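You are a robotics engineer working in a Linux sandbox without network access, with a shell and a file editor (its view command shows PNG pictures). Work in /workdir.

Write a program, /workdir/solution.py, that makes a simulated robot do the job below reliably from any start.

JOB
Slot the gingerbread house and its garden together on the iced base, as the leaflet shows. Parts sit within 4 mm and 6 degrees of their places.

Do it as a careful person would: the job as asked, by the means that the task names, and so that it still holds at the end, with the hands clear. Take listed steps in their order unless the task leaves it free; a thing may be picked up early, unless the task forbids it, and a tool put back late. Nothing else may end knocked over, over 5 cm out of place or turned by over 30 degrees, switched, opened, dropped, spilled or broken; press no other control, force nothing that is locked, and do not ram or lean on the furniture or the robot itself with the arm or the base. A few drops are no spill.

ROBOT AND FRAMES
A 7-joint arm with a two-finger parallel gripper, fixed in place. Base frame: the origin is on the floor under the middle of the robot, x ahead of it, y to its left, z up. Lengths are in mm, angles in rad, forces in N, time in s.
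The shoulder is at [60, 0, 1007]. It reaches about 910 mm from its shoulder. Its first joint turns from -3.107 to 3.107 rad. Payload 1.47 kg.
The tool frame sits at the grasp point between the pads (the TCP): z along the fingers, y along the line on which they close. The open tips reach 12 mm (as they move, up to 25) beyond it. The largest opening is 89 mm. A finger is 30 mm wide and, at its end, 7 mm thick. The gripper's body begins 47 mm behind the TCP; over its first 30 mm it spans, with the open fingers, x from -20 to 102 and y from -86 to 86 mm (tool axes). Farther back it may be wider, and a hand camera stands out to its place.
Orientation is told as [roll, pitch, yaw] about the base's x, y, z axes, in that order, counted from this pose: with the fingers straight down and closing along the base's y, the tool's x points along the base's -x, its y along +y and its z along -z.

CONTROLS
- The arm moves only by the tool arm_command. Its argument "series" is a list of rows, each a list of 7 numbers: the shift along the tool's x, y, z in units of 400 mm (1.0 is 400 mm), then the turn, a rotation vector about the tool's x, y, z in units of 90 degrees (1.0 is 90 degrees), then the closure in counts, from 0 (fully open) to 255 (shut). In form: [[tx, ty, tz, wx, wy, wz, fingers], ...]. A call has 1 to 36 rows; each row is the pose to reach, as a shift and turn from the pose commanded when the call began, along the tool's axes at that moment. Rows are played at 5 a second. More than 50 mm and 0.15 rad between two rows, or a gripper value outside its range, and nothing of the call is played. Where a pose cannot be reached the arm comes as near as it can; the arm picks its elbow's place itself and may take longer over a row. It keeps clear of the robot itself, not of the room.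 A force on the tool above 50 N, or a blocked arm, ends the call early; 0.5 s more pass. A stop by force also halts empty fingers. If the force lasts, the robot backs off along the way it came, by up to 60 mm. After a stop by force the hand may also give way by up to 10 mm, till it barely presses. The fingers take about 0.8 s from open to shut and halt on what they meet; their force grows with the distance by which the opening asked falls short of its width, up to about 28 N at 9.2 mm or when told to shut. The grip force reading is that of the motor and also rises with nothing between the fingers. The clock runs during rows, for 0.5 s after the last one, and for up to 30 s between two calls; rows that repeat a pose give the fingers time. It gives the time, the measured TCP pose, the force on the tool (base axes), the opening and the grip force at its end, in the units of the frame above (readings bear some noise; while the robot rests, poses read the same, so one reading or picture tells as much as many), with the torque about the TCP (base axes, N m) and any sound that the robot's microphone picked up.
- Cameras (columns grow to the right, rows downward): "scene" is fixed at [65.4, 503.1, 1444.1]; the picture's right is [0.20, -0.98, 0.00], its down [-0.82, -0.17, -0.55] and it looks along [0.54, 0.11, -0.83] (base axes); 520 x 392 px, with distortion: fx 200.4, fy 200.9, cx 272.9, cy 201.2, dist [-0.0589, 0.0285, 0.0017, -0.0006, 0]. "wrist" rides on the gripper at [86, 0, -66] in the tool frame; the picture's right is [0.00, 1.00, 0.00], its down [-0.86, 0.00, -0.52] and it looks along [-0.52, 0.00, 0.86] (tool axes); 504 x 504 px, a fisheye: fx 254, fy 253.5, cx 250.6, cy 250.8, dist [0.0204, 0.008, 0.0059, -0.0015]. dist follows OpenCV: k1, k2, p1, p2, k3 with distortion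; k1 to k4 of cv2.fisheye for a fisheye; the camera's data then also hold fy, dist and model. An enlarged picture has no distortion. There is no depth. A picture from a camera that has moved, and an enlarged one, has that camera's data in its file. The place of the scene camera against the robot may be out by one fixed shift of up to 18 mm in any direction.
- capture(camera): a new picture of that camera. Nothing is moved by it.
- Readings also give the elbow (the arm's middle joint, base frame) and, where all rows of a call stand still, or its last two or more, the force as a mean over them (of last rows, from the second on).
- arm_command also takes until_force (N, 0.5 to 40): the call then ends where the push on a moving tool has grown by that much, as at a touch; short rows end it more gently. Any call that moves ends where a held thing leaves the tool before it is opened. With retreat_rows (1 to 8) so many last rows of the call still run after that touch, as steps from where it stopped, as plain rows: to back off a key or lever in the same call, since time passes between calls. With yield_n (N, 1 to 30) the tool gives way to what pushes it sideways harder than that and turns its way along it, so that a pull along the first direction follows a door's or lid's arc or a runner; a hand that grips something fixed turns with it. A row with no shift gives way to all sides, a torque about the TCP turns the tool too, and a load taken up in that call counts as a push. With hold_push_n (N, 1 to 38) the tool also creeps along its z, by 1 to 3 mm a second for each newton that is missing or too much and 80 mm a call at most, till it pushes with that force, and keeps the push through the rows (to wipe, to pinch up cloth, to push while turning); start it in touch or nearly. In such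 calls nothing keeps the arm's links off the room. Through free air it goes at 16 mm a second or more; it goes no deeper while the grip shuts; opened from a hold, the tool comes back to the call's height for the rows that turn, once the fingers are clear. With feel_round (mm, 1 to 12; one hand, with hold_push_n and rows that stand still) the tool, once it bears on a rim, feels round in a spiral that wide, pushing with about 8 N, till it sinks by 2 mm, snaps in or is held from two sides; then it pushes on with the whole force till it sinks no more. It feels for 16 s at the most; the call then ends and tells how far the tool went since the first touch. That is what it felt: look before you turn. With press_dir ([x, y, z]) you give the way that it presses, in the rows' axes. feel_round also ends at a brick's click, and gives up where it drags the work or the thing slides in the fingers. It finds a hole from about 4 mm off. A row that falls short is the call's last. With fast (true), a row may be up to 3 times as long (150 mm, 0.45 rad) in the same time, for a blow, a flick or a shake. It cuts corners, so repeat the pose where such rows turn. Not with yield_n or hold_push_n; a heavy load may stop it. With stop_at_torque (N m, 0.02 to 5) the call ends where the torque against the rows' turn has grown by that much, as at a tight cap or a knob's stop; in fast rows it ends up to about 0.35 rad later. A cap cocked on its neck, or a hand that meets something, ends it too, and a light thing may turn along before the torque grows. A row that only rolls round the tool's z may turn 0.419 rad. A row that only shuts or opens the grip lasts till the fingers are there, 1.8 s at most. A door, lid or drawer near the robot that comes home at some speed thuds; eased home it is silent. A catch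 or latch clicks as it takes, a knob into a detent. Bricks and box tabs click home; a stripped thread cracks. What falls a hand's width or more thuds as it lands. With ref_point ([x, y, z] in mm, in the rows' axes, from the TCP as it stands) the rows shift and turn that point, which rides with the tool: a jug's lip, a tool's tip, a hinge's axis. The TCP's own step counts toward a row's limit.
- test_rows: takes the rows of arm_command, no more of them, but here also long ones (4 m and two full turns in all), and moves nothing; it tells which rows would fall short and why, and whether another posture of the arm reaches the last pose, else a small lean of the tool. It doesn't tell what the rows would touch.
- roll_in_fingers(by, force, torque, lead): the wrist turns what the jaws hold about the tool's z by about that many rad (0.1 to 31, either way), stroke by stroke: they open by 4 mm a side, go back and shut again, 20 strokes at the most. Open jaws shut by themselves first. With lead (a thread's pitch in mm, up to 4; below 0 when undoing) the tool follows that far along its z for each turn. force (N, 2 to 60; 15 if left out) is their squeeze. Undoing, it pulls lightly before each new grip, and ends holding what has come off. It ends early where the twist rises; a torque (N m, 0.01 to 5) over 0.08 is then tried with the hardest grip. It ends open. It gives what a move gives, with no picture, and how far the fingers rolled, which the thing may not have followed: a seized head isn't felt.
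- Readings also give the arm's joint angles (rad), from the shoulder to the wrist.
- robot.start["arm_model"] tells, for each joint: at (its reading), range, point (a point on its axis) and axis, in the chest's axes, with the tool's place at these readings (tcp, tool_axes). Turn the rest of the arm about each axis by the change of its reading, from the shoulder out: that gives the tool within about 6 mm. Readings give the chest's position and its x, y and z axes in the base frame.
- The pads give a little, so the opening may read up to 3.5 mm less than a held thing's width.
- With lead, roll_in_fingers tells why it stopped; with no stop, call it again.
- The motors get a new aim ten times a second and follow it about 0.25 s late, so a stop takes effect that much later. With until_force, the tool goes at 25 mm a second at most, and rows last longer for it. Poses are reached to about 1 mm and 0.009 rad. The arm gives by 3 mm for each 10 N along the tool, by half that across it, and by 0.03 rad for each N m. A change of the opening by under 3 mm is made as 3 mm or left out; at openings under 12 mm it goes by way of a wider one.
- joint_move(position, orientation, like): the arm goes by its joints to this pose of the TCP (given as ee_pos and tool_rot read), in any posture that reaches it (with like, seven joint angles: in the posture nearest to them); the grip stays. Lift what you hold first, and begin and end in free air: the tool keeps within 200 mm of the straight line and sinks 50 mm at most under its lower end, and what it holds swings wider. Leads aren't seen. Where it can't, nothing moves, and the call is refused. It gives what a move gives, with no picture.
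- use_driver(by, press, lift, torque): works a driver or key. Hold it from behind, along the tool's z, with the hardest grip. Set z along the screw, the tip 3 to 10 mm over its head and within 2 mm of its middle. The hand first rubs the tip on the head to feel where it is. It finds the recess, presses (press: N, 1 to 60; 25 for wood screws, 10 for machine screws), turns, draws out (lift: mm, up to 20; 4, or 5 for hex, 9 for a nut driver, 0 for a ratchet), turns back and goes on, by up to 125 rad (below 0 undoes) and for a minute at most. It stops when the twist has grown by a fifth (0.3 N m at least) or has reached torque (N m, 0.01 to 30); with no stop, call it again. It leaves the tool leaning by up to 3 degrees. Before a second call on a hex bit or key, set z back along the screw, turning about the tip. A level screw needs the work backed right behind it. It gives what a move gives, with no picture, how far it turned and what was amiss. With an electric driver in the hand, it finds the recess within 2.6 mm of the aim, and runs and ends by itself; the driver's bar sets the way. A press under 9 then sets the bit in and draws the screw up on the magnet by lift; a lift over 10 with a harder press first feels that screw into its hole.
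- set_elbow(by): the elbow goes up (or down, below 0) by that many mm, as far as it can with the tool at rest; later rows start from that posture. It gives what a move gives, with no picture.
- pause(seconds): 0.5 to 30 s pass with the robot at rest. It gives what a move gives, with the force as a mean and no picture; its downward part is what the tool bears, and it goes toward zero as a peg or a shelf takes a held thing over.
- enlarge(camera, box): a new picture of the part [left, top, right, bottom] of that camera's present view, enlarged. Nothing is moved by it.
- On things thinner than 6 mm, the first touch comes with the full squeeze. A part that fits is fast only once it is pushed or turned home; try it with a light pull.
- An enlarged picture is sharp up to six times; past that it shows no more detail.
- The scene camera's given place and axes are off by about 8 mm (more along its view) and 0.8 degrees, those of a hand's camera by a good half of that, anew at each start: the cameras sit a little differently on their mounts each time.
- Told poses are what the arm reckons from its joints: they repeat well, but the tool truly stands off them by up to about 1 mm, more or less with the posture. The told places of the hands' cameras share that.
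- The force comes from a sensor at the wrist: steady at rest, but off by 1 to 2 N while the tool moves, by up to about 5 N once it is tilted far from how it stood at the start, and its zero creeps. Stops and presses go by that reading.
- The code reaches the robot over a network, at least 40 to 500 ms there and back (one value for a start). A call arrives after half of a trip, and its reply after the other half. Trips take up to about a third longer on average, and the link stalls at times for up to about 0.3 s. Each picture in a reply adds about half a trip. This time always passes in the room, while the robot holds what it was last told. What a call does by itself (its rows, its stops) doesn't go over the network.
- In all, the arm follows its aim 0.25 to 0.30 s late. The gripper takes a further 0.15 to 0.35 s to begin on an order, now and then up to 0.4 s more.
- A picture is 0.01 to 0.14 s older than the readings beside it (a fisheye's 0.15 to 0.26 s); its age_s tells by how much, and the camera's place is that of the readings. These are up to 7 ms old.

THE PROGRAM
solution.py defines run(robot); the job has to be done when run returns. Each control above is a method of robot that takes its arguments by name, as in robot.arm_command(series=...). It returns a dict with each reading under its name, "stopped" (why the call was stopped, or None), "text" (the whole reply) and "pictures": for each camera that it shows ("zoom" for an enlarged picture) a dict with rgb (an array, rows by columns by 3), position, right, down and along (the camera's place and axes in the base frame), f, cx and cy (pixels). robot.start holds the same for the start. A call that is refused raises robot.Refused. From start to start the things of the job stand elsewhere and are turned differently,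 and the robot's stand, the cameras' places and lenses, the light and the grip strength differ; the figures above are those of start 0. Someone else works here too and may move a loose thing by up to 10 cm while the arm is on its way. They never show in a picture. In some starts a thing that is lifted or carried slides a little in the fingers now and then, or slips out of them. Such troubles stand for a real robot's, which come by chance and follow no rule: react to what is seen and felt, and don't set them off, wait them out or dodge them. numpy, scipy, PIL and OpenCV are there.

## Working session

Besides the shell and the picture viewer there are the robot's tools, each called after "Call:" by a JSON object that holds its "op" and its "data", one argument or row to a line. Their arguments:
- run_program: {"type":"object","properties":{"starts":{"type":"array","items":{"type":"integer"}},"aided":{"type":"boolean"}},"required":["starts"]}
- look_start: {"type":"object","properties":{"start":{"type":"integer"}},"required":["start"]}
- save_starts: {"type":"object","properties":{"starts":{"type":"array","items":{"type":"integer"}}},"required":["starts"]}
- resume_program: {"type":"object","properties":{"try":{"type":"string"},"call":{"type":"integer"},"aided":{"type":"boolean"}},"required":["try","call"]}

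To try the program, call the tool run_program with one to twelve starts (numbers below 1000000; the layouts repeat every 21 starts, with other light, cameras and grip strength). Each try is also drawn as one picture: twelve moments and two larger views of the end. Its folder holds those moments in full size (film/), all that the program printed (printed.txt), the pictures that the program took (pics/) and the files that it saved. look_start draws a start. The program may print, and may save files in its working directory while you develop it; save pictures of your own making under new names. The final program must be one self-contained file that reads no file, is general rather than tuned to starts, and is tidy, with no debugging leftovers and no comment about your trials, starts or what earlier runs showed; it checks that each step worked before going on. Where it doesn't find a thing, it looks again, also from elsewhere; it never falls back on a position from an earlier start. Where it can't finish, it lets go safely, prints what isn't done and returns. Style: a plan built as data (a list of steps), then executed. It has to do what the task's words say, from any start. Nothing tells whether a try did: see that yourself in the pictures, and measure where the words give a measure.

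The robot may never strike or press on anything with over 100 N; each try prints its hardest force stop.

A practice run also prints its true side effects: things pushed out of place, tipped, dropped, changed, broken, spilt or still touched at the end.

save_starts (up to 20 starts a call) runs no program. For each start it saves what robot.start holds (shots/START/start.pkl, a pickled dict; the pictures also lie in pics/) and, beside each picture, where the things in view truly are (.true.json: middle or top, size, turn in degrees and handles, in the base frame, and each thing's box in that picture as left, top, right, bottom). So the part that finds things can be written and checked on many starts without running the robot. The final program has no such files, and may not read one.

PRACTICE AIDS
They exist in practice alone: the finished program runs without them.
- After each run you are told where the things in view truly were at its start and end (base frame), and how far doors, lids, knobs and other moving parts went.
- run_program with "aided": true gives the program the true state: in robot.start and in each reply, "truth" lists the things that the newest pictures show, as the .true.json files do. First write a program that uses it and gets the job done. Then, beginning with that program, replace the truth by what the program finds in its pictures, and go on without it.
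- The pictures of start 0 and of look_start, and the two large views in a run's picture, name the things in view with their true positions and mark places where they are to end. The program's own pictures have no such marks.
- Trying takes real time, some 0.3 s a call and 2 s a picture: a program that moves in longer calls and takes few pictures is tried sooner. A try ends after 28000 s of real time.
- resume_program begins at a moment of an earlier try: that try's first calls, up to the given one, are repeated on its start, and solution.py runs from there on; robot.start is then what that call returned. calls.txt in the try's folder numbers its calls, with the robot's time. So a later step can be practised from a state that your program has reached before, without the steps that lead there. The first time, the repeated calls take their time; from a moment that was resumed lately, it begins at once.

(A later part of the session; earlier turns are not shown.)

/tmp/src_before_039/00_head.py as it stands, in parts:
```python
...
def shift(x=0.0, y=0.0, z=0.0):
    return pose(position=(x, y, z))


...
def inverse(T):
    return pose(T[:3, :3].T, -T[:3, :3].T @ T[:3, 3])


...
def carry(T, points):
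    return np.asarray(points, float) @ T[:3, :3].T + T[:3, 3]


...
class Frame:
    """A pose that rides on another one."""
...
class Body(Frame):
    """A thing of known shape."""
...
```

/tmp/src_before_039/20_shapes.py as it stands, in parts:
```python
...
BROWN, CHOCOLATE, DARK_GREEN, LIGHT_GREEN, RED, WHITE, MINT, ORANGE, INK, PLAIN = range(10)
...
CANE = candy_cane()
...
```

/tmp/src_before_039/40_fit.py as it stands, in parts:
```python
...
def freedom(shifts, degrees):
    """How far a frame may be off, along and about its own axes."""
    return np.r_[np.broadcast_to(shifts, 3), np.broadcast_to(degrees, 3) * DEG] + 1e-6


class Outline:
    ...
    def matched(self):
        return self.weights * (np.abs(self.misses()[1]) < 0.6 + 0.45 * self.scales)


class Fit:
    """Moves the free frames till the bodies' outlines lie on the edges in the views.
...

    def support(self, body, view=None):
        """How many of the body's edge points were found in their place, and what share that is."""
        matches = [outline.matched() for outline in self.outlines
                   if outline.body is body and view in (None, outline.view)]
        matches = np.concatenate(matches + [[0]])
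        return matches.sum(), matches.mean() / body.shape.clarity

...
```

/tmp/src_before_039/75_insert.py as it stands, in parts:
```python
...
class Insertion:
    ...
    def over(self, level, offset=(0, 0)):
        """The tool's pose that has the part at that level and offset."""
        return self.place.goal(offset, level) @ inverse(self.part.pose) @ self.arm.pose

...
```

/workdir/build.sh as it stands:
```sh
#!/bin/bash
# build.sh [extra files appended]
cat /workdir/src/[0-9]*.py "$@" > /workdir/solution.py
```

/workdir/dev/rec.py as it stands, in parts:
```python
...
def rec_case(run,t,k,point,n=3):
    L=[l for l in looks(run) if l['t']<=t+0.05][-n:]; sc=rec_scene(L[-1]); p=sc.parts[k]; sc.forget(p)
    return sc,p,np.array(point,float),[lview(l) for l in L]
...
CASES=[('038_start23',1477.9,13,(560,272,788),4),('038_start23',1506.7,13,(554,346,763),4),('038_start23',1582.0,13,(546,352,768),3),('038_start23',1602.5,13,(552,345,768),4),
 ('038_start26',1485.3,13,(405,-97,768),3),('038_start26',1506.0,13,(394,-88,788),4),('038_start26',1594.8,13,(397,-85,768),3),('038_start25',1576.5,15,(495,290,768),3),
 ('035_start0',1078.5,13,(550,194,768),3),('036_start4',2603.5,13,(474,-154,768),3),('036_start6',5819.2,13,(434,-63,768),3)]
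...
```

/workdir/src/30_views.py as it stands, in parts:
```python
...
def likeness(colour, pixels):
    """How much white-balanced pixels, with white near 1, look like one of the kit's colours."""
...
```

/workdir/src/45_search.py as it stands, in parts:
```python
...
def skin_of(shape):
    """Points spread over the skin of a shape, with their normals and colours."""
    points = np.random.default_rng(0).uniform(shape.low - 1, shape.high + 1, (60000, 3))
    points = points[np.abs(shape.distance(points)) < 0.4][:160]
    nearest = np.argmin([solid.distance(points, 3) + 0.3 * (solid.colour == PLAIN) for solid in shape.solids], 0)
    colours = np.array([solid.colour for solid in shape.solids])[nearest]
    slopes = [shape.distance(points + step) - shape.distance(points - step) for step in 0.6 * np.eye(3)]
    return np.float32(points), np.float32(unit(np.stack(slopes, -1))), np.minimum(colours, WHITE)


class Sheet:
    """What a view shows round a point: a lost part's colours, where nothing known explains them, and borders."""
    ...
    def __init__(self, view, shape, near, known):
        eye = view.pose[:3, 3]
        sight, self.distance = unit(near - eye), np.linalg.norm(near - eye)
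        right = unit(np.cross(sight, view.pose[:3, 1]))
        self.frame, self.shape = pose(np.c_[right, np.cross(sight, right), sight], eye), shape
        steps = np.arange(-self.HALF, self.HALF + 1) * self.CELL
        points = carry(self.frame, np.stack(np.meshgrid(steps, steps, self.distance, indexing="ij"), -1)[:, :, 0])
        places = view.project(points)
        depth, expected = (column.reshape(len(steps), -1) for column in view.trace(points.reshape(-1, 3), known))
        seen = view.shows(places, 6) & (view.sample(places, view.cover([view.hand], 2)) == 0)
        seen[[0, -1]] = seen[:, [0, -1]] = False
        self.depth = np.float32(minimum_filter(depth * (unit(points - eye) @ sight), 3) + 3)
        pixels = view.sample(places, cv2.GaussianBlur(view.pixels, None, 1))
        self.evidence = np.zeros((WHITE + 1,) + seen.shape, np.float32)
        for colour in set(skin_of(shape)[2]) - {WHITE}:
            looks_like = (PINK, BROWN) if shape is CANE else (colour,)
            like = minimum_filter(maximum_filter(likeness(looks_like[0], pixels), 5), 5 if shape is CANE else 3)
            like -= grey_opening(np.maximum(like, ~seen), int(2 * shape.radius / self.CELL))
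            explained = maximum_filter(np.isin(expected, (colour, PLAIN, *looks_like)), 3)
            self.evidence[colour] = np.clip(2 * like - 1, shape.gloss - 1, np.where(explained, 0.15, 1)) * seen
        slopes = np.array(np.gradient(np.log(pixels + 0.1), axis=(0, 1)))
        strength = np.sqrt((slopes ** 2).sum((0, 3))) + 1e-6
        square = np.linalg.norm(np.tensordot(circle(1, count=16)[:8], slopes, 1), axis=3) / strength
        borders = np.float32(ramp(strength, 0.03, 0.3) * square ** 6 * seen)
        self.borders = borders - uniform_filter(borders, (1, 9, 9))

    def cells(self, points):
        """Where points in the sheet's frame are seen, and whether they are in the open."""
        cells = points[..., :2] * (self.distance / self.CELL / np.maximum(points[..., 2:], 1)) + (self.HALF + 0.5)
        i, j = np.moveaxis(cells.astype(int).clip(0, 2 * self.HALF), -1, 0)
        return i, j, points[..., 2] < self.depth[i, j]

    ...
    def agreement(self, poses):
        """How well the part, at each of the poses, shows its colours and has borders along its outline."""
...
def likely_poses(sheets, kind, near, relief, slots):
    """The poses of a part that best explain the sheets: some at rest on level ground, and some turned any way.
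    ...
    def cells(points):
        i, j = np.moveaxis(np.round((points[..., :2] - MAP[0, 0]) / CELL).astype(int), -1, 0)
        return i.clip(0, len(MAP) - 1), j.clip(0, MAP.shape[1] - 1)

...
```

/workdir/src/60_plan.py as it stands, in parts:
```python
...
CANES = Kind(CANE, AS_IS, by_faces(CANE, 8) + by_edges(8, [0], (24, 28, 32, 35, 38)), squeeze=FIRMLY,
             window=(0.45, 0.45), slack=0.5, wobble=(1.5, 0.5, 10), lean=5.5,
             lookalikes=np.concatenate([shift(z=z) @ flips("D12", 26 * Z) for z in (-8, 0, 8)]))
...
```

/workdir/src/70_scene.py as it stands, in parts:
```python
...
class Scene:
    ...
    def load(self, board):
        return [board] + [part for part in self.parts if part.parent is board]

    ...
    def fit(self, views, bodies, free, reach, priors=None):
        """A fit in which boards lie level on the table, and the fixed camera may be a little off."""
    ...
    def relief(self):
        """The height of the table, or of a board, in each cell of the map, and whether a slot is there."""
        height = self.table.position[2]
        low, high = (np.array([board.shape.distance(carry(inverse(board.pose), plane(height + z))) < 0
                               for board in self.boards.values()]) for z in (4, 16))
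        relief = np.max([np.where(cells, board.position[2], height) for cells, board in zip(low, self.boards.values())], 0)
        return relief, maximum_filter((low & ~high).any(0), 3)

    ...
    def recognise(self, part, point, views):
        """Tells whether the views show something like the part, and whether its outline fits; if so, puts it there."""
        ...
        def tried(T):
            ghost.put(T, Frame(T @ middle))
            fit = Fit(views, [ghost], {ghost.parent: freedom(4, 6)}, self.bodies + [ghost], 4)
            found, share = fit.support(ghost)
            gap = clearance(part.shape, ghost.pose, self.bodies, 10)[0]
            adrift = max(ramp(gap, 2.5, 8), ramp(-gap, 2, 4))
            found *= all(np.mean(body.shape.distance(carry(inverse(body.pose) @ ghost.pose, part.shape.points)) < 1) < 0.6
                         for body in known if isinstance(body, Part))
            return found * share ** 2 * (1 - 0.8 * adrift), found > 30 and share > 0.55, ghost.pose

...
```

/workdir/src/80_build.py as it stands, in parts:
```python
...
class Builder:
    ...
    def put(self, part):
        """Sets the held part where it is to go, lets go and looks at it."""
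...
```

```bash
cd /workdir && cat dev/hooks.py dev/drops.py dev/which.py dev/b38.py; cat dev/rec.py; cat dev/t46.py; nproc; free -g; ls; ls runs 2>/dev/null | tail -12
```

```text
# ---- development hooks ----
import pickle, traceback, time as _time
np.set_printoptions(precision=2, suppress=True, linewidth=200)
DEV = dict(n=0, t=0.0, truth={}, log=open('dev.log', 'w'))
def LOG(*a):
    print('%6.1f' % DEV['t'], *a, file=DEV['log'], flush=True)
def dg(s): return np.r_[s[:3], s[3:] / DEG]
def _draw(view, outlines):
    im = np.ascontiguousarray(view.picture['rgb'][..., ::-1]).copy()
    for o in outlines:
        if o.view is not view: continue
        u = view.project(carry(o.body.pose, o.points)); m = o.matched()
        for p, g in zip(u, m):
            cv2.circle(im, tuple(np.clip(np.round(p * 4), -9999, 9999).astype(int).tolist()), 4, (255, 255, 0) if g > .3 else (255, 0, 255), -1, cv2.LINE_AA, 2)
    return cv2.resize(im, (504, 504 * im.shape[0] // im.shape[1]))
_fit = Fit.__init__
def _fit2(self, views, bodies, free, scenery, reach, priors=None):
    before = {f: f.local for f in free}; t0 = _time.process_time()
    DEV['n'] += 1
    _fit(self, views, bodies, free, scenery, reach, priors)
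    ims = [_draw(v, self.outlines) for v in views[:4]]; h = max(i.shape[0] for i in ims)
    cv2.imwrite('fit%03d.jpg' % DEV['n'], np.hstack([np.pad(i, ((0, h - i.shape[0]), (0, 0), (0, 0))) for i in ims]), [1, 88])
    sup = ' '.join('%s %d/%.2f' % (b.name.replace(' ', '_'), *self.support(b)) for b in bodies if self.support(b)[0] > 0 or b in free or b.parent in free and type(b.parent) is Hold)
    LOG('  fit%03d' % DEV['n'], '%.1fs' % (_time.process_time() - t0), sup[:230])
    for f in list(free)[:3]:
        LOG('       ', getattr(f, 'name', type(f).__name__), dg(between(before[f], f.local)), ('IH %s sd %s' % (dg(between(f.first, f.local)), dg(self.spread(f)))) if type(f) is Hold else '')
Fit.__init__ = _fit2
_vote = vote
def vote(views, pattern, *a, **k):
    s, T = _vote(views, pattern, *a, **k); LOG('  vote', len(views), len(pattern), '%.2f' % s, T[:2, 3], '%.0f' % (bearing(T[:, 0]) / DEG)); return s, T
_take = Arm.take
def _take2(self, reply, aim=None):
    DEV['t'] = reply['t']; DEV['reply'] = reply; _take(self, reply, aim)
    if self.stopped: LOG('  STOP', str(self.stopped)[:70], reply['ft_force'], 'w', self.opening)
    elif aim is not None and apart(aim, self.pose)[0] > 3: LOG('  SHORT', dg(between(aim, self.pose)), self.joints, reply['text'][-150:].replace('\n', ' '))
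Arm.take = _take2
_choose = choose_transfer
def choose_transfer(k, part, *a):
    t0 = _time.process_time(); tr = _choose(k, part, *a)
    LOG('  grip', None if tr is None else (tr.grip[:3, 3].round(), tr.grip[:3, 0].round(1), 'lean %.0f %.0f cost %.1f' % (lean_of(part.pose @ tr.grip) / DEG, lean_of(tr.place.goal() @ tr.grip) / DEG, tr.cost), 'w', tr.width, 'to', carry(inverse(DEV['B'].base.pose), tr.place.position).round()), '%.1fs' % (_time.process_time() - t0)); return tr
def _wrap(cls, name, after=None):
    f = getattr(cls, name)
    def g(self, *a, **k):
        r = f(self, *a, **k); after(self, a, k, r); return r
    setattr(cls, name, g)
def _held(arm):
    B = DEV['B']
    for p in B.scene.parts:
        if p.rides_on(arm.tool):
            return min((dg(between(B.base.pose @ p.step.place @ y, p.pose)) for y in p.kind.symmetries), key=lambda s: abs(s[3:]).max())
_wrap(Arm, 'follow', lambda s, a, k, r: k.get('until_force') and LOG('  guarded', r, _held(s), DEV['reply']['ft_force']))
_wrap(Arm, 'settle', lambda s, a, k, r: LOG('  settle', _held(s)))
_wrap(Arm, 'fingers', lambda s, a, k, r: s.grip_force > 1 and s.opening > 3 and LOG('  closed', s.opening, 'F', DEV['reply']['grip_force'], 'joints', s.joints))
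_wrap(Scene, 'measure_held', lambda s, a, k, r: LOG('  held', _held(s.mover.arm), 'IH', dg(between(a[0].parent.first, a[0].parent.local)).round(1), 'w', s.mover.arm.opening, _truth(a[0])))
_wrap(Scene, 'examine', lambda s, a, k, r: LOG('  examined', r, min((dg(between(s.base.pose @ a[0].step.place @ y, a[0].pose)) for y in a[0].kind.symmetries), key=lambda s: abs(s[3:]).max()).round(1), _truth(a[0])))
_wrap(Scene, 'oddities', lambda s, a, k, r: LOG('  oddities', np.round(r[:6]).tolist()))
_wrap(Scene, 'recognise', lambda s, a, k, r: LOG('  RECOGNISE', r, a[1].round(), a[0].middle.round(1), a[0].pose[2, :3], _truth(a[0])))
_wrap(Builder, 'way_up', lambda s, a, k, r: LOG('  way_up', r))
_wrap(Scene, 'find_nose', lambda s, a, k, r: LOG('  nose', r, a[0].position, a[0].pose[:3, 2], '%.1f' % (bearing(a[0].pose[:, 0]) / DEG)))
_wrap(Builder, 'drag', lambda s, a, k, r: LOG('  dragged, off goal', dg(between(a[1], a[0].pose))))
_wrap(Insertion, 'probe', lambda s, a, k, r: LOG('  PROBE', a[0], 'at', dg(s.error()), 'F', r[0], 'end %.1f' % s.far_end(*r)))
_route = Mover.route
def _route2(self, goal):
    t0 = _time.process_time(); r = _route(self, goal)
    if len(r) > 1: LOG('  route', (r[0][:3, 3] - self.arm.pose[:3, 3]).round(), (r[-2][:3, 3] - goal[:3, 3]).round(), '%.1fs' % (_time.process_time() - t0))
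    return r
Mover.route = _route2
_adv = Builder.advance
def _adv2(self, part):
    if DEV.get('cur') is not part:
        LOG('MOVE', part.name); DEV['cur'] = part
    if not part.rides_on(self.arm.tool): _dump(self)
    _adv(self, part)
    if self.sits(part): LOG('DONE', part.name, min((dg(between(self.base.pose @ part.step.place @ y, part.pose)) for y in part.kind.symmetries), key=lambda s: abs(s[3:]).max()), 'rounds', part.rounds)
Builder.advance = _adv2
_wrap(Insertion, 'sound', lambda s, a, k, r: LOG('  SOUNDED', r, 'IH', dg(between(s.hold.first, s.hold.local)).round(1)))
_wrap(Insertion, 'feel_down', lambda s, a, k, r: a[2][1] == 5 and LOG('  felt', r, '%.1f' % s.level()))
_wrap(Mover, 'untangle', lambda s, a, k, r: LOG('  UNTANGLED', s.arm.joints))
_wrap(Scene, 'misfits', lambda s, a, k, r: LOG('  misfits', a[0].name, [p.name for p in r]))
_wrap(Builder, 'inspect', lambda s, a, k, r: LOG('  inspected', a[0].name, s.sits(a[0])))
_wrap(Planner, 'slide', lambda s, a, k, r: LOG('  SLIDE plan', r and (dg(between(a[0].pose, r.place.pose)).round(), 'lean %.0f' % (lean_of(a[0].pose @ r.grip) / DEG))))
_wrap(Builder, 'slide', lambda s, a, k, r: LOG('  SLID, off goal', dg(between(a[1].place.pose, a[0].pose)).round(1)))
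_wrap(Arm, 'send', lambda s, a, k, r: k.get('hold_push_n') and LOG('  pushed', r, len(a[0]), s.pose[:3, 3], s.wrench[0]))
_trouble = Trouble.__init__
def _trouble2(self, *a):
    LOG('TROUBLE', *a); _trouble(self, *a)
Trouble.__init__ = _trouble2
_init = Builder.__init__
def _init2(self, robot): DEV['B'] = self; _init(self, robot)
Builder.__init__ = _init2
_run = run
def run(robot):
    try: _run(robot)
    except Exception as e:
        LOG(traceback.format_exc()); print('EXC', repr(e))
_elbow = Arm.raise_elbow
def _elbow2(self):
    q, t = self.joints, DEV['t']; _elbow(self); LOG('  elbow', q, self.joints, '%.1fs' % (DEV['t'] - t))
Arm.raise_elbow = _elbow2
_wrap(Arm, 'jump', lambda s, a, k, r: LOG('  jump', r, s.joints))
def pack(v): return dict(pic=v.picture, cam='wrist' if v.camera is DEV['B'].scene.eyes.cameras['wrist'] else 'scene', carrier=v.carrier.local, hand=v.hand.local, w=round(DEV['B'].arm.opening))
DEV['looks'] = []
def _look_after(s, a, k, v):
    B = DEV['B']
    DEV['looks'].append(dict(cam=a[0], carrier=v.carrier.local, hand=v.hand.local, w=round(s.arm.opening), t=DEV['t'], fit=DEV['n'] + 1, camlocal=v.camera.local, gains=v.camera.gains,
                             bodies=[(b.name, b.pose, getattr(b.parent, 'name', None if b.parent is None else 'held')) for b in B.scene.bodies]))
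    pickle.dump(DEV['looks'], open('looks.pkl', 'wb'))
_wrap(Eyes, 'look', _look_after)

def _truth(p):
    """the true middle in the part's believed frame, and true yaw and tilt"""
    c = carry(p.pose, p.shape.centre); key = p.name.split()[-1]
    ts = [x for x in DEV['truth'] if key in x['name'] and np.linalg.norm(np.array(x['centre']) - c) < 30]
    if not ts: return ''
    x = min(ts, key=lambda x: np.linalg.norm(np.array(x['centre']) - c))
    return 'TRUE %s yaw %.1f tilt %s' % (carry(inverse(p.pose), x['centre']).round(1) - p.shape.centre.round(1), (x['yaw'] - bearing(p.pose[:, 0]) / DEG + 90) % 180 - 90, x['tilt'])
class _Spy:
    def __init__(s, r): s.r = r
    def note(s, x): DEV['truth'] = x.get('truth', []) + [t for t in DEV['truth'] if DEV.get('tt') == DEV['t']]; DEV['tt'] = DEV['t']; return x
    def capture(s, **k): return s.note(s.r.capture(**k))
    def enlarge(s, **k): return s.note(s.r.enlarge(**k))
_wrap(Eyes, '__init__', lambda s, a, k, r: setattr(s, 'robot', _Spy(s.robot)))
_wrap(Scene, 'measure', lambda s, a, k, r: LOG('  measured', r, _truth(a[0])))

# ---- resuming ----
DEV['calls'] = 0; DEV['states'] = []
class _Robot:
    def __init__(s, r):
        s._r, s.start, s.Refused = r, dict(r.start), r.Refused
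        if 'STATE' in globals():
            s.start.update(STATE['start']); DEV['calls'] = STATE['call']
            s.start['pictures'] = {k: s.capture(camera=k)['pictures'][k] for k in ('scene', 'wrist')}
    def __getattr__(s, name):
        f = getattr(s._r, name)
        def g(**k):
            DEV['calls'] += 1; r = f(**k)
            if 'sound' in r['text'].lower() or 'hear' in r['text'].lower(): LOG('  SOUND', [l for l in r['text'].split('\n') if 'sound' in l.lower() or 'hear' in l.lower()])
            return r
        return g
_run2 = run
def run(robot): _run2(_Robot(robot))
def _dump(B):
    s = B.arm.robot.start
    DEV['states'].append(dict(t=DEV['t'], call=DEV['calls'], start={k: s[k] for k in ('arm_model', 'chest axes', 'chest position')},
        cams={k: (c.local, c.gains) for k, c in B.scene.eyes.cameras.items()},
        bodies=[(b.name, b.pose, getattr(b.parent, 'name', None)) for b in B.scene.bodies]))
    pickle.dump(DEV['states'], open('states.pkl', 'wb'))
def _restore(self):
    sc = self.scene; named = {b.name: b for b in sc.parts + list(sc.boards.values()) + [sc.table, sc.leaflet]}
    for k, (T, g) in STATE['cams'].items(): sc.eyes.cameras[k].local, sc.eyes.cameras[k].gains = T, g
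    for n, T, p in STATE['bodies']: named[n].put(T)
    for n, T, p in STATE['bodies']:
        named[n].put(T, named.get(p)); sc.know(named[n])
if 'STATE' in globals(): Builder.prepare = _restore

def _work_on(self):
    """as work_off, but goes on after a step has failed"""
    P = self.scene.parts; failed = DEV.setdefault('failed', [])
    needs = {3: (0, 1), 4: (0, 1), 6: (0, 1, 3, 4), 7: (0, 1, 3, 4), 8: (0, 1, 3, 4, 6, 7), 11: (9,), 12: (10,)}
    while undone := [p for k, p in enumerate(P) if not self.sits(p) and k not in failed and k in DEV.get('only', range(17)) and not set(needs.get(k, ())) & set(failed)]:
        part = max(undone, key=lambda part: part.rides_on(self.arm.tool)); part.rounds += 1
        if part.rounds > self.ROUNDS:
            LOG('FAILED', part.name); print('FAILED', part.name); failed.append(P.index(part))
            if part.rides_on(self.arm.tool): self.withdraw()
        else: self.advance(part)
    LOG('INSPECT')
Builder.work_off = _work_on
Builder.ROUNDS = 10
_insp = Builder.inspect
Builder.inspect = lambda s, p: p in s.scene.bodies and (p.parent or s.sits(p)) and _insp(s, p)

class _TimeUp(BaseException): pass
DEV['limit'] = 2300
_take3 = Arm.take
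def _take4(self, reply, aim=None):
    _take3(self, reply, aim)
    if DEV['t'] > DEV['limit'] + (STATE['t'] if 'STATE' in globals() and 't' in STATE else 0): raise _TimeUp()
Arm.take = _take4
_run3 = run
def run(robot):
    try: _run3(robot)
    except _TimeUp: LOG('TIME UP'); print('TIME UP')

# ---- bench: lets each part go once on its way ----
DEV.update(limit=6500, dropped=set(), drop_steps=range(17), drop_span=(2.5, 6.5), seed=0)
_pick = Builder.pick
def _pick2(self, part, transfer):
    k = self.scene.parts.index(part)
    DEV['arm_drop'] = k if k in DEV['drop_steps'] and k not in DEV['dropped'] else None
    _pick(self, part, transfer)
Builder.pick = _pick2
_hold = Hold.__init__
def _hold2(self, *a):
    _hold(self, *a); k = DEV.get('arm_drop')
    if k is not None:
        rng = np.random.default_rng([k, DEV['seed'], int(abs(DEV['B'].arm.robot.start['chest position'][2] * 10 + DEV['B'].base.position[0] // 5))])
        DEV['drop_at'] = DEV['t'] + rng.uniform(*DEV['drop_span']); DEV['dropped'].add(k); DEV['arm_drop'] = None
Hold.__init__ = _hold2
_getattr = _Robot.__getattr__
def _getattr2(s, name):
    g = _getattr(s, name)
    if name != 'arm_command': return g
    def h(**k):
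        rows, arm = k['series'], DEV['B'].arm
        if DEV.get('drop_at') is None: return g(**k)
        j = max(int((DEV['drop_at'] - DEV['t']) / 0.2) - 2, 0)
        if j >= len(rows): return g(**k)
        DEV['drop_at'] = None
        if arm.grip_force < 1 or k.get('until_force'): return g(**k)
        g(series=rows[:j] + [r[:6] + [Arm.counts(arm.opening + 14)] for r in (rows + rows[-1:] * 5)[j:j + 5]])
        r = dict(g(series=[[0] * 6 + [arm.closure]] * 2)); r['stopped'] = 'INJECTED drop, left the tool'
        return r
    return h
_Robot.__getattr__ = _getattr2

_TAB = {0: [455, 37, 1048], 1: [434, 306, 1012], 2: [268, 304, 1006], 3: [-37, 462, 1066], 4: [282, 231, 1002], 5: [179, 341, 1088], 6: [242, 392, 1017], 7: [447, 291, 1020], 8: [137, 434, 1083], 9: [454, 82, 1087], 10: [346, 143, 1065]}
def which(robot):
    return min(_TAB, key=lambda i: np.linalg.norm(np.subtract(_TAB[i], robot.start['ee_pos'])))

_init3 = Builder.__init__
def _init4(self, robot):
    _init3(self, robot); n = which(robot)
    DEV['drop_steps'] = [[0, 9, 13], [1, 10, 15], [2, 11, 6], [3, 12, 8], [4, 14, 5], [0, 16, 7], [1, 9, 2], [3, 11, 13], [4, 15, 6], [2, 10, 8], [0, 12, 5]][n]
    LOG('LAYOUT', n, DEV['drop_steps'])
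Builder.__init__ = _init4
DEV.update(limit=2500, drop_span=(2.6, 4.0), seed=1)
exec(open('/workdir/dev/lay.py').read())
def rec_scene(l):
    B=lbodies(l); sc=Scene.__new__(Scene); sc.table=B['table']; sc.boards={k:B[k] for k in ('base','rack','tray')}; sc.base=B['base']
    sc.parts=[Part(s,B[s.label].pose if s.label in B else np.eye(4)) for s in PLAN]
    sc.bodies=[b for b in B.values() if b.name not in [s.label for s in PLAN]]+[p for p in sc.parts if p.name in B]
    return sc
def rec_case(run,t,k,point,n=3):
    L=[l for l in looks(run) if l['t']<=t+0.05][-n:]; sc=rec_scene(L[-1]); p=sc.parts[k]; sc.forget(p)
    return sc,p,np.array(point,float),[lview(l) for l in L]
def sheet_img(views,p,extra=()):
    ims=[]
    for v in views:
        im=np.ascontiguousarray(v.picture['rgb'][...,::-1]).copy(); c=v.project(p.middle[None])[0]
        for T,col in [(p.pose,(255,255,0))]+[(T,(255,0,255)) for T in extra]:
            for u in v.project(carry(T,p.shape.points[::2])): cv2.circle(im,tuple(np.clip(u,-999,999).astype(int).tolist()),0,col,-1)
        x,y=np.clip(c-100,0,np.array(im.shape[1::-1])-200).astype(int); ims.append(cv2.resize(im[y:y+200,x:x+200],(260,260)))
    return np.hstack(ims+[ims[0]*0]*(4-len(ims)))
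CASES=[('038_start23',1477.9,13,(560,272,788),4),('038_start23',1506.7,13,(554,346,763),4),('038_start23',1582.0,13,(546,352,768),3),('038_start23',1602.5,13,(552,345,768),4),
 ('038_start26',1485.3,13,(405,-97,768),3),('038_start26',1506.0,13,(394,-88,788),4),('038_start26',1594.8,13,(397,-85,768),3),('038_start25',1576.5,15,(495,290,768),3),
 ('035_start0',1078.5,13,(550,194,768),3),('036_start4',2603.5,13,(474,-154,768),3),('036_start6',5819.2,13,(434,-63,768),3)]
if __name__=='__main__':
    out=[]
    for i in map(int,sys.argv[1:]):
        sc,p,point,views=rec_case(*CASES[i]); t0=time.time(); r=sc.recognise(p,point,views); print(i,r,p.middle.round(),p.pose[:3,2],'%.0fs'%(time.time()-t0)); out.append(sheet_img(views,p))
    cv2.imwrite('v/a.png',np.vstack(out[:4]))
exec(open('/workdir/dev/rec.py').read().split("if __name__")[0])
import re
def auto_cases(runs,only_ok=True):
    out=[]
    for run in runs:
        k=None; prev=-1; n=3
        for line in open(f'/workdir/runs/{run}/dev.log'):
            if ' MOVE ' in line: k=[s.label for s in PLAN].index(line.split('MOVE ')[1].strip())
            if 'RECOGNISE' in line:
                nums=[list(map(float,x.split())) for x in re.findall(r'\[([^\]]*)\]',line)]
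                t=float(line.split()[0]); ok='np.True_, np.True_' in line
                n=4 if prev!=-1 and np.linalg.norm(np.subtract(prev,nums[0]))<1.5 else 3
                prev=-1 if ok else nums[1]
                if ok or not only_ok: out.append((run,t,5 if k is None else k,nums[0],n,nums[1],nums[3] if len(nums)>3 else None))
    return out
if __name__=='__main__':
    C=auto_cases(['038_start%d'%s for s in range(21,30)]); seen=set(); C2=[]
    for c in C:
        if (c[0],c[2]) not in seen: seen.add((c[0],c[2])); C2.append(c)
    C2=[c for c in C2 if c[2]!=5 or c[0][-2:] in('21','22','23')]
    for c in C2[int(sys.argv[1])::2]:
        sc,p,point,views=rec_case(*c[:5]); r=sc.recognise(p,point,views); known=[b for b in sc.bodies if b is not sc.table]
        ag=sum(Sheet(v,p.shape,point,known).agreement(p.pose[None])[0] for v in views)
        print(c[0][-2:],c[1],p.name,bool(r[1]),'moved %.1f'%np.linalg.norm(p.middle-c[5]),'true',c[6],'ag %.2f'%ag,flush=True)
2
               total        used        free      shared  buff/cache   available
Mem:               3           0           3           0           0           3
Swap:              0           0           0
__pycache__
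build.sh
dev
mont.py
pics
runs
shots
solution.py
src
start0
v
037_start3
037_start5
037_start7
038_start21
038_start22
038_start23
038_start24
038_start25
038_start26
038_start27
038_start28
038_start29
```

```bash
cd /workdir && ./build.sh && time python3 dev/rec.py 0 2 3 6
```

```text
0 (np.True_, np.False_) [566. 344. 770.] [-0.48  0.44 -0.76] 23s
2 (np.True_, np.False_) [551. 352. 778.] [ 0.01  0.16 -0.99] 16s
3 (np.True_, np.False_) [652. 181. 774.] [-0.57  0.66  0.49] 19s
6 (np.True_, np.False_) [ 402. -104.  798.] [-0.01  0.62 -0.79] 16s
real	1m15.532s
user	1m13.341s
sys	0m0.604s
```

View /workdir/v/a.png

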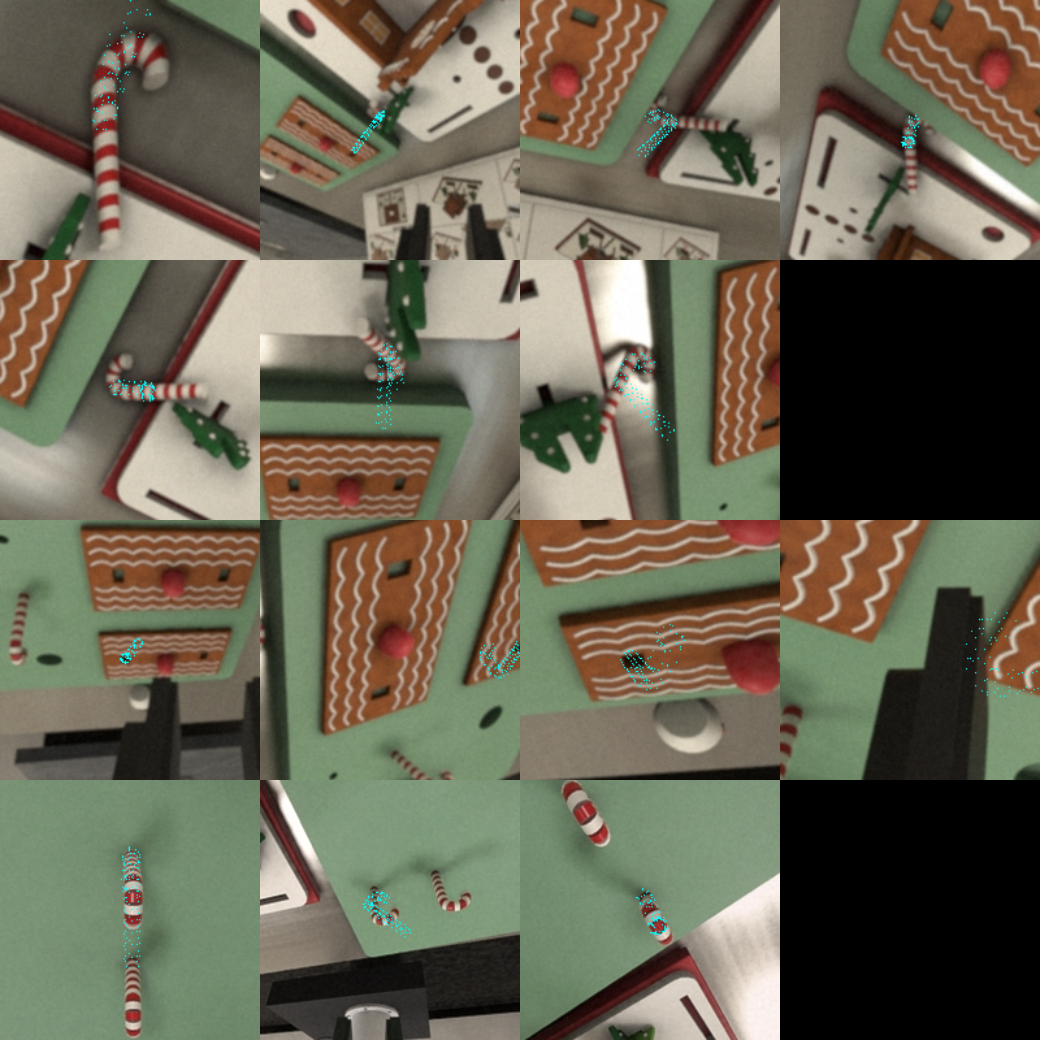

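```bash
cd /workdir && cat > dev/t47.py <<'EOF'
exec(open('/workdir/dev/rec.py').read().split("if __name__")[0])
import os,pickle
if not os.path.exists('dev/true_canes.pkl'):
    T={}
    for i in (1,4):
        sc,p,point,views=rec_case(*CASES[i]); print(sc.recognise(p,point,views)); T[i]=p.pose
    pickle.dump(T,open('dev/true_canes.pkl','wb'))
TT=pickle.load(open('dev/true_canes.pkl','rb'))
ims=[]
for i in map(int,sys.argv[1:]):
    sc,p,point,views=rec_case(*CASES[i]); known=[b for b in sc.bodies if b is not sc.table]; T=TT[1 if i<4 else 4]
    sheets=[Sheet(v,p.shape,point,known) for v in views]
    t0=time.time(); P=np.array(likely_poses(sheets,p.kind,point,*sc.relief()))
    print(i,'true',np.round([s.agreement(T[None])[0] for s in sheets],2),'found',sum(s.agreement(P) for s in sheets).round(2),[round(np.linalg.norm(carry(T,p.shape.points)-carry(U,p.shape.points),axis=1).mean()) for U in P],'%.0fs'%(time.time()-t0))
    row=[]
    for s in sheets:
        e=s.evidence[RED]; im=np.dstack([np.clip(128+127*e,0,255)]*3).astype(np.uint8)
        ii,jj,_=s.cells(carry(inverse(s.frame),carry(T,p.shape.points[::6]))); im[ii,jj]=(0,0,255); row.append(cv2.resize(im.transpose(1,0,2),(300,300),interpolation=cv2.INTER_NEAREST))
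    ims.append(np.hstack(row+[row[0]*0]*(4-len(row))))
cv2.imwrite('v/a.png',np.vstack(ims))
EOF
python3 dev/t47.py 0 2 3 6
```

```text
(np.True_, np.True_)
(np.True_, np.True_)
0 true [0.15 0.05 0.14 0.1 ] found [0.23 0.23 0.22 0.22 0.56 0.54 0.52 0.51 0.5 ] [19, 39, 18, 13, 30, 20, 26, 19, 28] 7s
2 true [0.16 0.15 0.11] found [0.19 0.16 0.16 0.16 0.54 0.56 0.52 0.5  0.5 ] [14, 84, 79, 85, 23, 24, 10, 17, 22] 6s
3 true [ 0.17  0.11  0.03 -0.  ] found [0.17 0.15 0.14 0.13 0.57 0.5  0.49 0.46 0.46] [83, 95, 91, 82, 205, 206, 195, 17, 202] 7s
6 true [ 0.05 -0.01  0.03] found [0.03 0.03 0.02 0.02 0.6  0.55 0.61 0.53 0.5 ] [204, 211, 202, 209, 16, 15, 36, 14, 11] 6s
```

View /workdir/v/a.png

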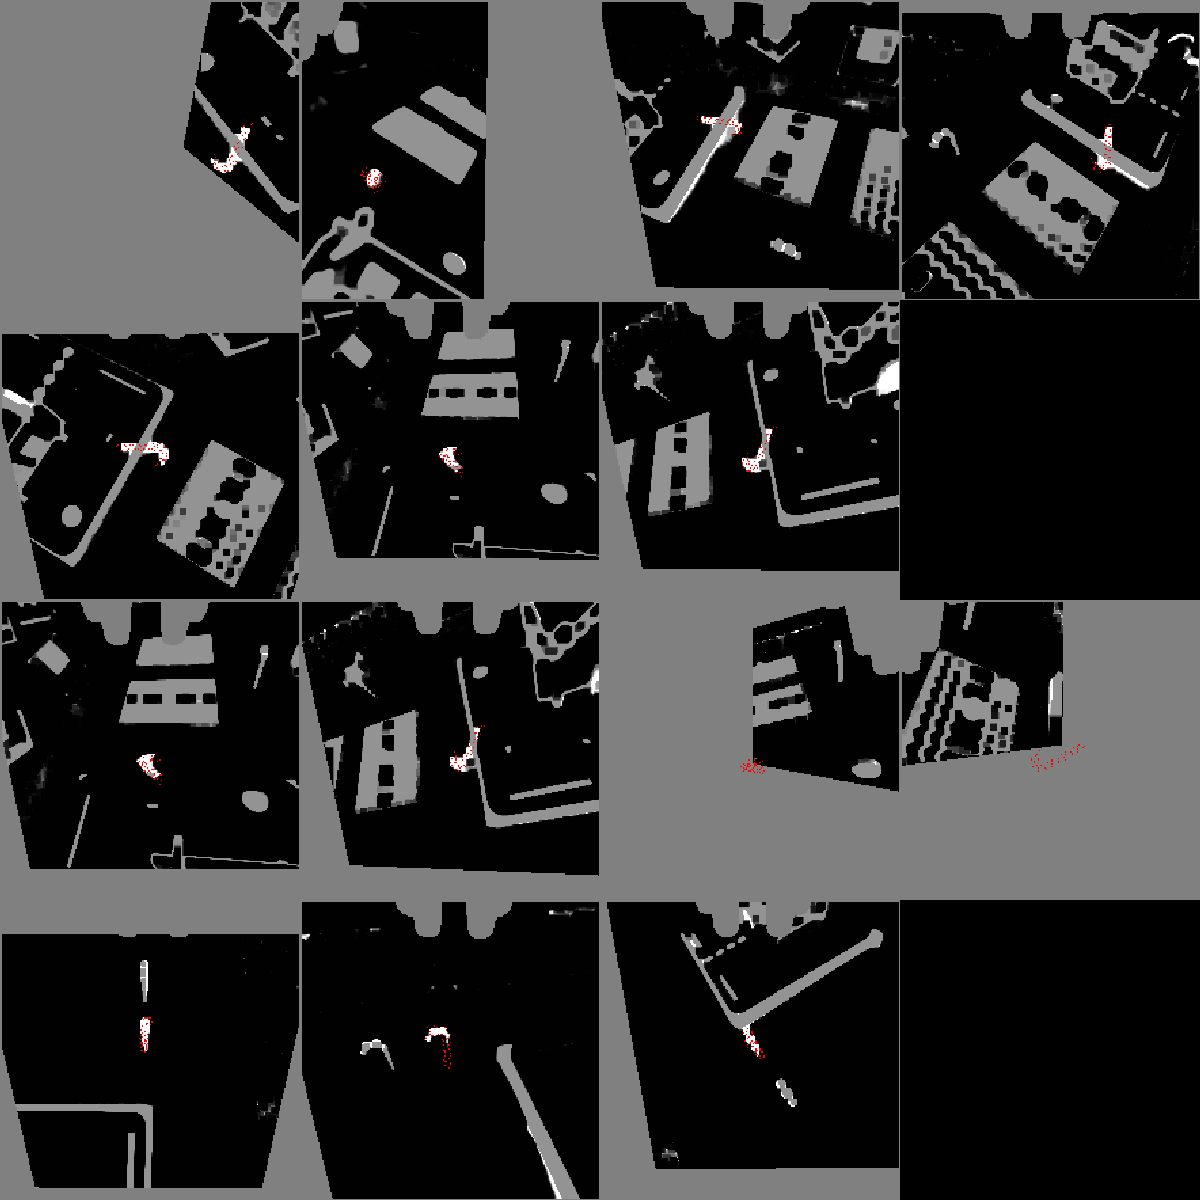

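```bash
cd /workdir && python3 - <<'EOF'
import sys
sys.path.insert(0,'/workdir/dev'); from ed import sub
sub('45_search.py','''    """Points spread over the skin of a shape, with their normals and colours."""''','''    """Points spread over the skin of a shape, with their normals and colours. From afar a cane is reddish all over."""''')
sub('45_search.py','''    colours = np.array([solid.colour for solid in shape.solids])[nearest]
''','''    colours = np.array([RED if shape is CANE else solid.colour for solid in shape.solids])[nearest]
''')
sub('45_search.py','''        self.borders = borders - uniform_filter(borders, (1, 9, 9))''','''        self.borders = (borders - uniform_filter(borders, (1, 9, 9))) * shape.clarity ** 2''')
EOF
./build.sh && python3 dev/t47.py 0 1 2 3 4 5 6
```

```text
0 true [0.1  0.   0.12 0.09] found [0.29 0.27 0.26 0.24 0.58 0.56 0.55 0.55 0.54] [23, 36, 14, 20, 8, 9, 38, 11, 10] 7s
1 true [0.11 0.08 0.15 0.06] found [0.45 0.32 0.3  0.26 0.65 0.63 0.62 0.61 0.6 ] [22, 19, 35, 30, 12, 11, 9, 8, 12] 7s
2 true [0.1  0.05 0.1 ] found [0.17 0.13 0.13 0.13 0.48 0.45 0.44 0.43 0.42] [22, 80, 85, 79, 12, 5, 8, 10, 10] 6s
3 true [ 0.07  0.12 -0.03 -0.  ] found [0.11 0.11 0.11 0.11 0.35 0.35 0.34 0.33 0.33] [92, 82, 95, 90, 15, 14, 12, 17, 22] 8s
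4 true [0.08 0.09 0.11] found [0.02 0.02 0.01 0.01 0.39 0.38 0.28 0.27 0.26] [179, 154, 153, 228, 2, 4, 14, 13, 15] 6s
5 true [0.1  0.12 0.07 0.09] found [0.01 0.01 0.01 0.01 0.52 0.44 0.41 0.41 0.39] [223, 226, 227, 232, 2, 4, 6, 11, 12] 7s
6 true [-0.  -0.1  0. ] found [0.02 0.02 0.02 0.01 0.33 0.25 0.24 0.23 0.22] [232, 191, 240, 242, 3, 13, 14, 13, 9] 6s
```

```bash
cd /workdir && (python3 dev/rec.py 0 2 3 6; cp v/a.png v/b.png; python3 dev/rec.py 1 4 5)
```

```text
0 (np.True_, np.True_) [538. 350. 757.] [ 0.87 -0.08 -0.49] 23s
2 (np.True_, np.True_) [538. 351. 757.] [ 0.87 -0.08 -0.49] 17s
3 (np.True_, np.False_) [546. 360. 768.] [ 0.25 -0.36 -0.9 ] 18s
6 (np.True_, np.True_) [403. -84. 789.] [ 0.   -0.77  0.64] 16s
1 (np.True_, np.False_) [540. 359. 765.] [ 0.58 -0.2  -0.79] 21s
4 (np.True_, np.True_) [401. -99. 782.] [-0.   -0.02  1.  ] 16s
5 (np.True_, np.True_) [402. -98. 782.] [-0.03 -0.05  1.  ] 21s
```

View /workdir/v/b.png

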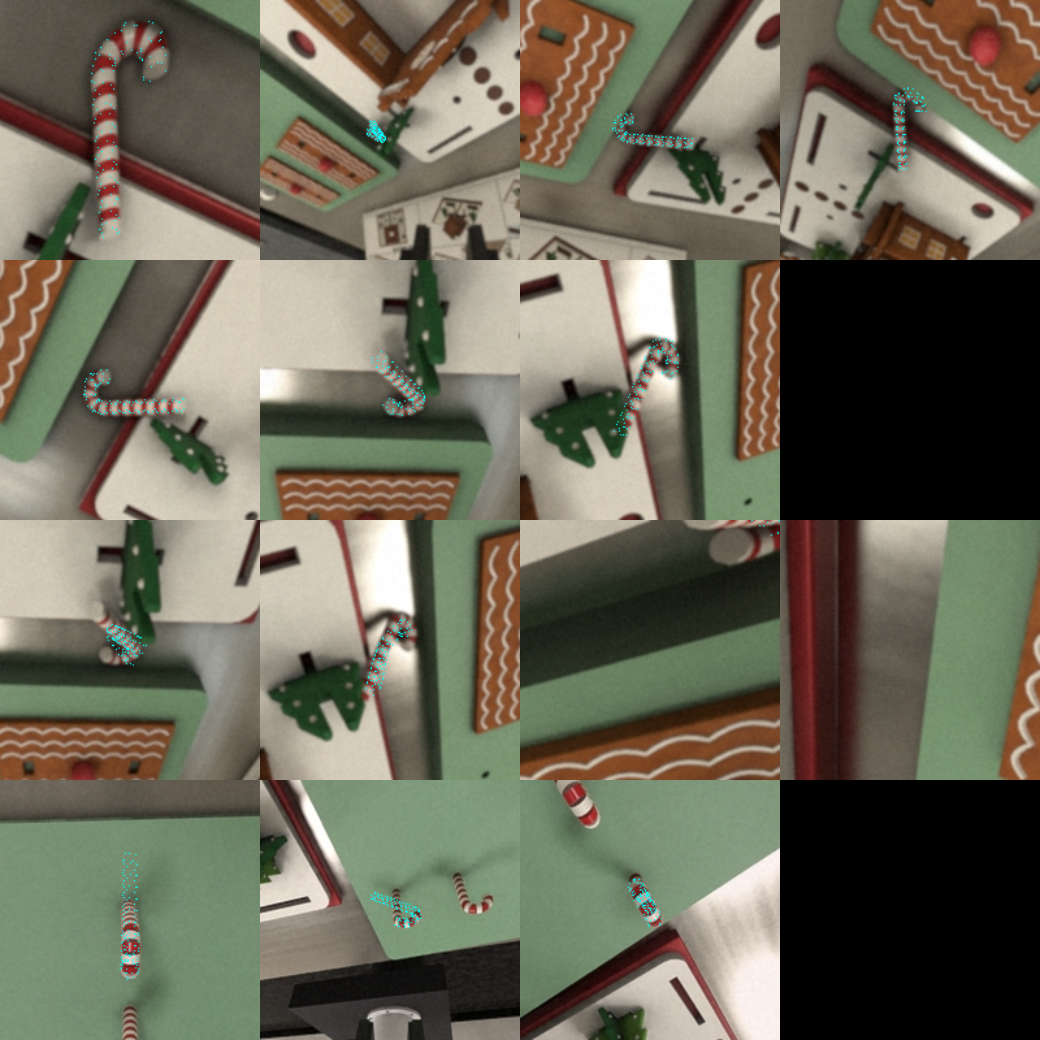

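```bash
cd /workdir && grep -n "support(" src/*.py | grep -v "def support" | grep "," | head; python3 - <<'EOF'
import sys
sys.path.insert(0,'/workdir/dev'); from ed import sub
sub('45_search.py','''            like = minimum_filter(maximum_filter(likeness(looks_like[0], pixels), 5), 5 if shape is CANE else 3)''','''            like = minimum_filter(maximum_filter(likeness(looks_like[0], pixels), 5), 3)''')
sub('40_fit.py','''    def support(self, body, view=None):
        """How many of the body's edge points were found in their place, and what share that is."""
        matches = [outline.matched() for outline in self.outlines
                   if outline.body is body and view in (None, outline.view)]
''','''    def support(self, body, top=np.inf):
        """How many of the body's edge points, up to that height on it, were found in place, and what share that is."""
        matches = [outline.matched()[outline.points[:, 2] < top] for outline in self.outlines if outline.body is body]
''')
sub('70_scene.py','''            found, share = fit.support(ghost)
''','''            found, share = fit.support(ghost)
            if part.kind is CANES:
                share = min(share, 1.3 * fit.support(ghost, top=40)[1])
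''')
EOF
./build.sh && (python3 dev/rec.py 0 2 3 > /tmp/o1 & python3 dev/rec.py 6 1 4 5; wait; cat /tmp/o1)
```

```text
src/40_fit.py:140:        found, share = self.support(body)
src/70_scene.py:262:                if self.fit(views, [base], {base: freedom(10, (0.5, 0.5, 3))}, 14).support(base)[1] < 0.5:
src/70_scene.py:297:            found, shares = np.array([fit.support(body) for body in self.load(board)]).T
src/70_scene.py:361:            results.append((fit.support(cane)[0] * (1 - 0.01 * abs(angle)), hold.local))
src/70_scene.py:494:            found, share = fit.support(ghost)
6 (np.True_, np.False_) [402. -98. 783.] [0.03 0.05 1.  ] 18s
1 (np.True_, np.True_) [538. 350. 757.] [ 0.87 -0.08 -0.48] 22s
4 (np.True_, np.False_) [402. -98. 782.] [-0.01 -0.    1.  ] 17s
5 (np.True_, np.False_) [403. -98. 782.] [-0.05 -0.06  1.  ] 22s
0 (np.True_, np.True_) [538. 350. 757.] [ 0.87 -0.08 -0.49] 23s
2 (np.True_, np.False_) [542. 351. 759.] [ 0.77 -0.08 -0.63] 17s
3 (np.True_, np.True_) [538. 351. 758.] [ 0.87 -0.08 -0.49] 18s
```

```bash
cd /workdir && cat > dev/t48.py <<'EOF'
exec(open('/workdir/dev/rec.py').read().split("if __name__")[0])
import pickle
TT=pickle.load(open('dev/true_canes.pkl','rb'))
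for i in map(int,sys.argv[1:]):
    sc,p,point,views=rec_case(*CASES[i]); known=[b for b in sc.bodies if b is not sc.table]; T0=TT[1 if i<4 else 4]
    sheets=[Sheet(v,p.shape,point,known) for v in views]
    P=np.array(likely_poses(sheets,p.kind,point,*sc.relief())+[T0])
    ghost,middle=Body('',p.shape,np.eye(4)),shift(*p.shape.centre)
    for T in P[4:]:
        ghost.put(T,Frame(T@middle)); fit=Fit(views,[ghost],{ghost.parent:freedom(4,6)},sc.bodies+[ghost],4)
        d=lambda U: round(np.linalg.norm(carry(T0,p.shape.points)-carry(U,p.shape.points),axis=1).mean(),1)
        print(i,'off',d(T),'->',d(ghost.pose),'ag %.2f -> %.2f'%tuple(sum(s.agreement(np.array([T,ghost.pose])) for s in sheets)),'sup %d %.2f'%fit.support(ghost),'shaft %d %.2f'%fit.support(ghost,40))
EOF
(python3 dev/t48.py 0 1 2 3 > /tmp/o1 & python3 dev/t48.py 4 5 6; wait; cat /tmp/o1)
```

```text
4 off 2.0 -> 0.1 ag 0.64 -> 0.57 sup 323 0.59 shaft 0 0.01
4 off 7.0 -> 5.8 ag 0.52 -> 0.52 sup 148 0.29 shaft 0 0.00
4 off 13.7 -> 14.9 ag 0.48 -> 0.43 sup 324 0.53 shaft 18 0.08
4 off 5.1 -> 3.8 ag 0.57 -> 0.46 sup 375 0.69 shaft 59 0.37
4 off 14.0 -> 14.9 ag 0.45 -> 0.43 sup 326 0.53 shaft 18 0.08
4 off 0.0 -> 0.2 ag 0.57 -> 0.56 sup 329 0.60 shaft 1 0.01
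5 off 1.9 -> 0.9 ag 0.92 -> 0.91 sup 595 0.76 shaft 80 0.32
5 off 4.2 -> 0.9 ag 0.79 -> 0.90 sup 602 0.76 shaft 80 0.32
5 off 4.9 -> 5.3 ag 0.75 -> 0.57 sup 184 0.24 shaft 52 0.21
5 off 6.2 -> 7.6 ag 0.69 -> 0.61 sup 140 0.19 shaft 33 0.14
5 off 10.8 -> 10.5 ag 0.68 -> 0.64 sup 168 0.23 shaft 18 0.08
5 off 0.0 -> 0.9 ag 0.84 -> 0.91 sup 595 0.76 shaft 80 0.32
6 off 3.1 -> 2.1 ag 0.49 -> 0.43 sup 343 0.65 shaft 8 0.06
6 off 12.9 -> 13.3 ag 0.45 -> 0.42 sup 281 0.53 shaft 30 0.20
6 off 13.2 -> 13.6 ag 0.44 -> 0.35 sup 281 0.50 shaft 78 0.46
6 off 13.3 -> 14.3 ag 0.44 -> 0.37 sup 344 0.64 shaft 30 0.17
6 off 14.4 -> 14.4 ag 0.40 -> 0.37 sup 345 0.64 shaft 32 0.18
6 off 0.0 -> 2.1 ag 0.23 -> 0.42 sup 346 0.65 shaft 8 0.06
0 off 38.0 -> 38.3 ag 0.72 -> 0.62 sup 195 0.35 shaft 35 0.19
0 off 11.3 -> 10.8 ag 0.71 -> 0.61 sup 214 0.32 shaft 135 0.50
0 off 38.6 -> 38.6 ag 0.70 -> 0.64 sup 229 0.33 shaft 122 0.55
0 off 38.4 -> 38.5 ag 0.70 -> 0.62 sup 193 0.33 shaft 58 0.28
0 off 9.9 -> 9.2 ag 0.67 -> 0.58 sup 312 0.67 shaft 190 0.74
0 off 0.0 -> 0.6 ag 0.41 -> 0.45 sup 575 0.86 shaft 208 0.81
1 off 9.4 -> 10.9 ag 0.76 -> 0.60 sup 159 0.23 shaft 79 0.35
1 off 11.8 -> 11.4 ag 0.76 -> 0.64 sup 139 0.20 shaft 59 0.24
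1 off 10.9 -> 10.2 ag 0.75 -> 0.65 sup 204 0.29 shaft 126 0.50
1 off 22.4 -> 21.0 ag 0.74 -> 0.67 sup 113 0.16 shaft 18 0.09
1 off 9.2 -> 11.1 ag 0.74 -> 0.61 sup 294 0.42 shaft 137 0.59
1 off 0.0 -> 0.0 ag 0.52 -> 0.51 sup 527 0.74 shaft 201 0.84
2 off 4.4 -> 3.8 ag 0.58 -> 0.49 sup 275 0.45 shaft 23 0.12
2 off 8.2 -> 7.9 ag 0.57 -> 0.55 sup 152 0.26 shaft 56 0.32
2 off 5.0 -> 5.6 ag 0.56 -> 0.55 sup 137 0.22 shaft 49 0.24
2 off 9.9 -> 12.4 ag 0.55 -> 0.46 sup 132 0.26 shaft 42 0.26
2 off 11.6 -> 13.5 ag 0.55 -> 0.43 sup 174 0.32 shaft 82 0.41
2 off 0.0 -> 0.6 ag 0.38 -> 0.37 sup 473 0.78 shaft 142 0.76
3 off 10.3 -> 9.0 ag 0.43 -> 0.39 sup 126 0.45 shaft 69 0.65
3 off 12.0 -> 13.3 ag 0.42 -> 0.32 sup 95 0.33 shaft 41 0.42
3 off 8.3 -> 10.9 ag 0.41 -> 0.33 sup 154 0.55 shaft 47 0.49
3 off 14.7 -> 15.1 ag 0.41 -> 0.38 sup 98 0.40 shaft 36 0.49
3 off 11.4 -> 11.0 ag 0.41 -> 0.34 sup 140 0.36 shaft 53 0.38
3 off 0.0 -> 1.0 ag 0.25 -> 0.24 sup 278 0.64 shaft 71 0.59
```

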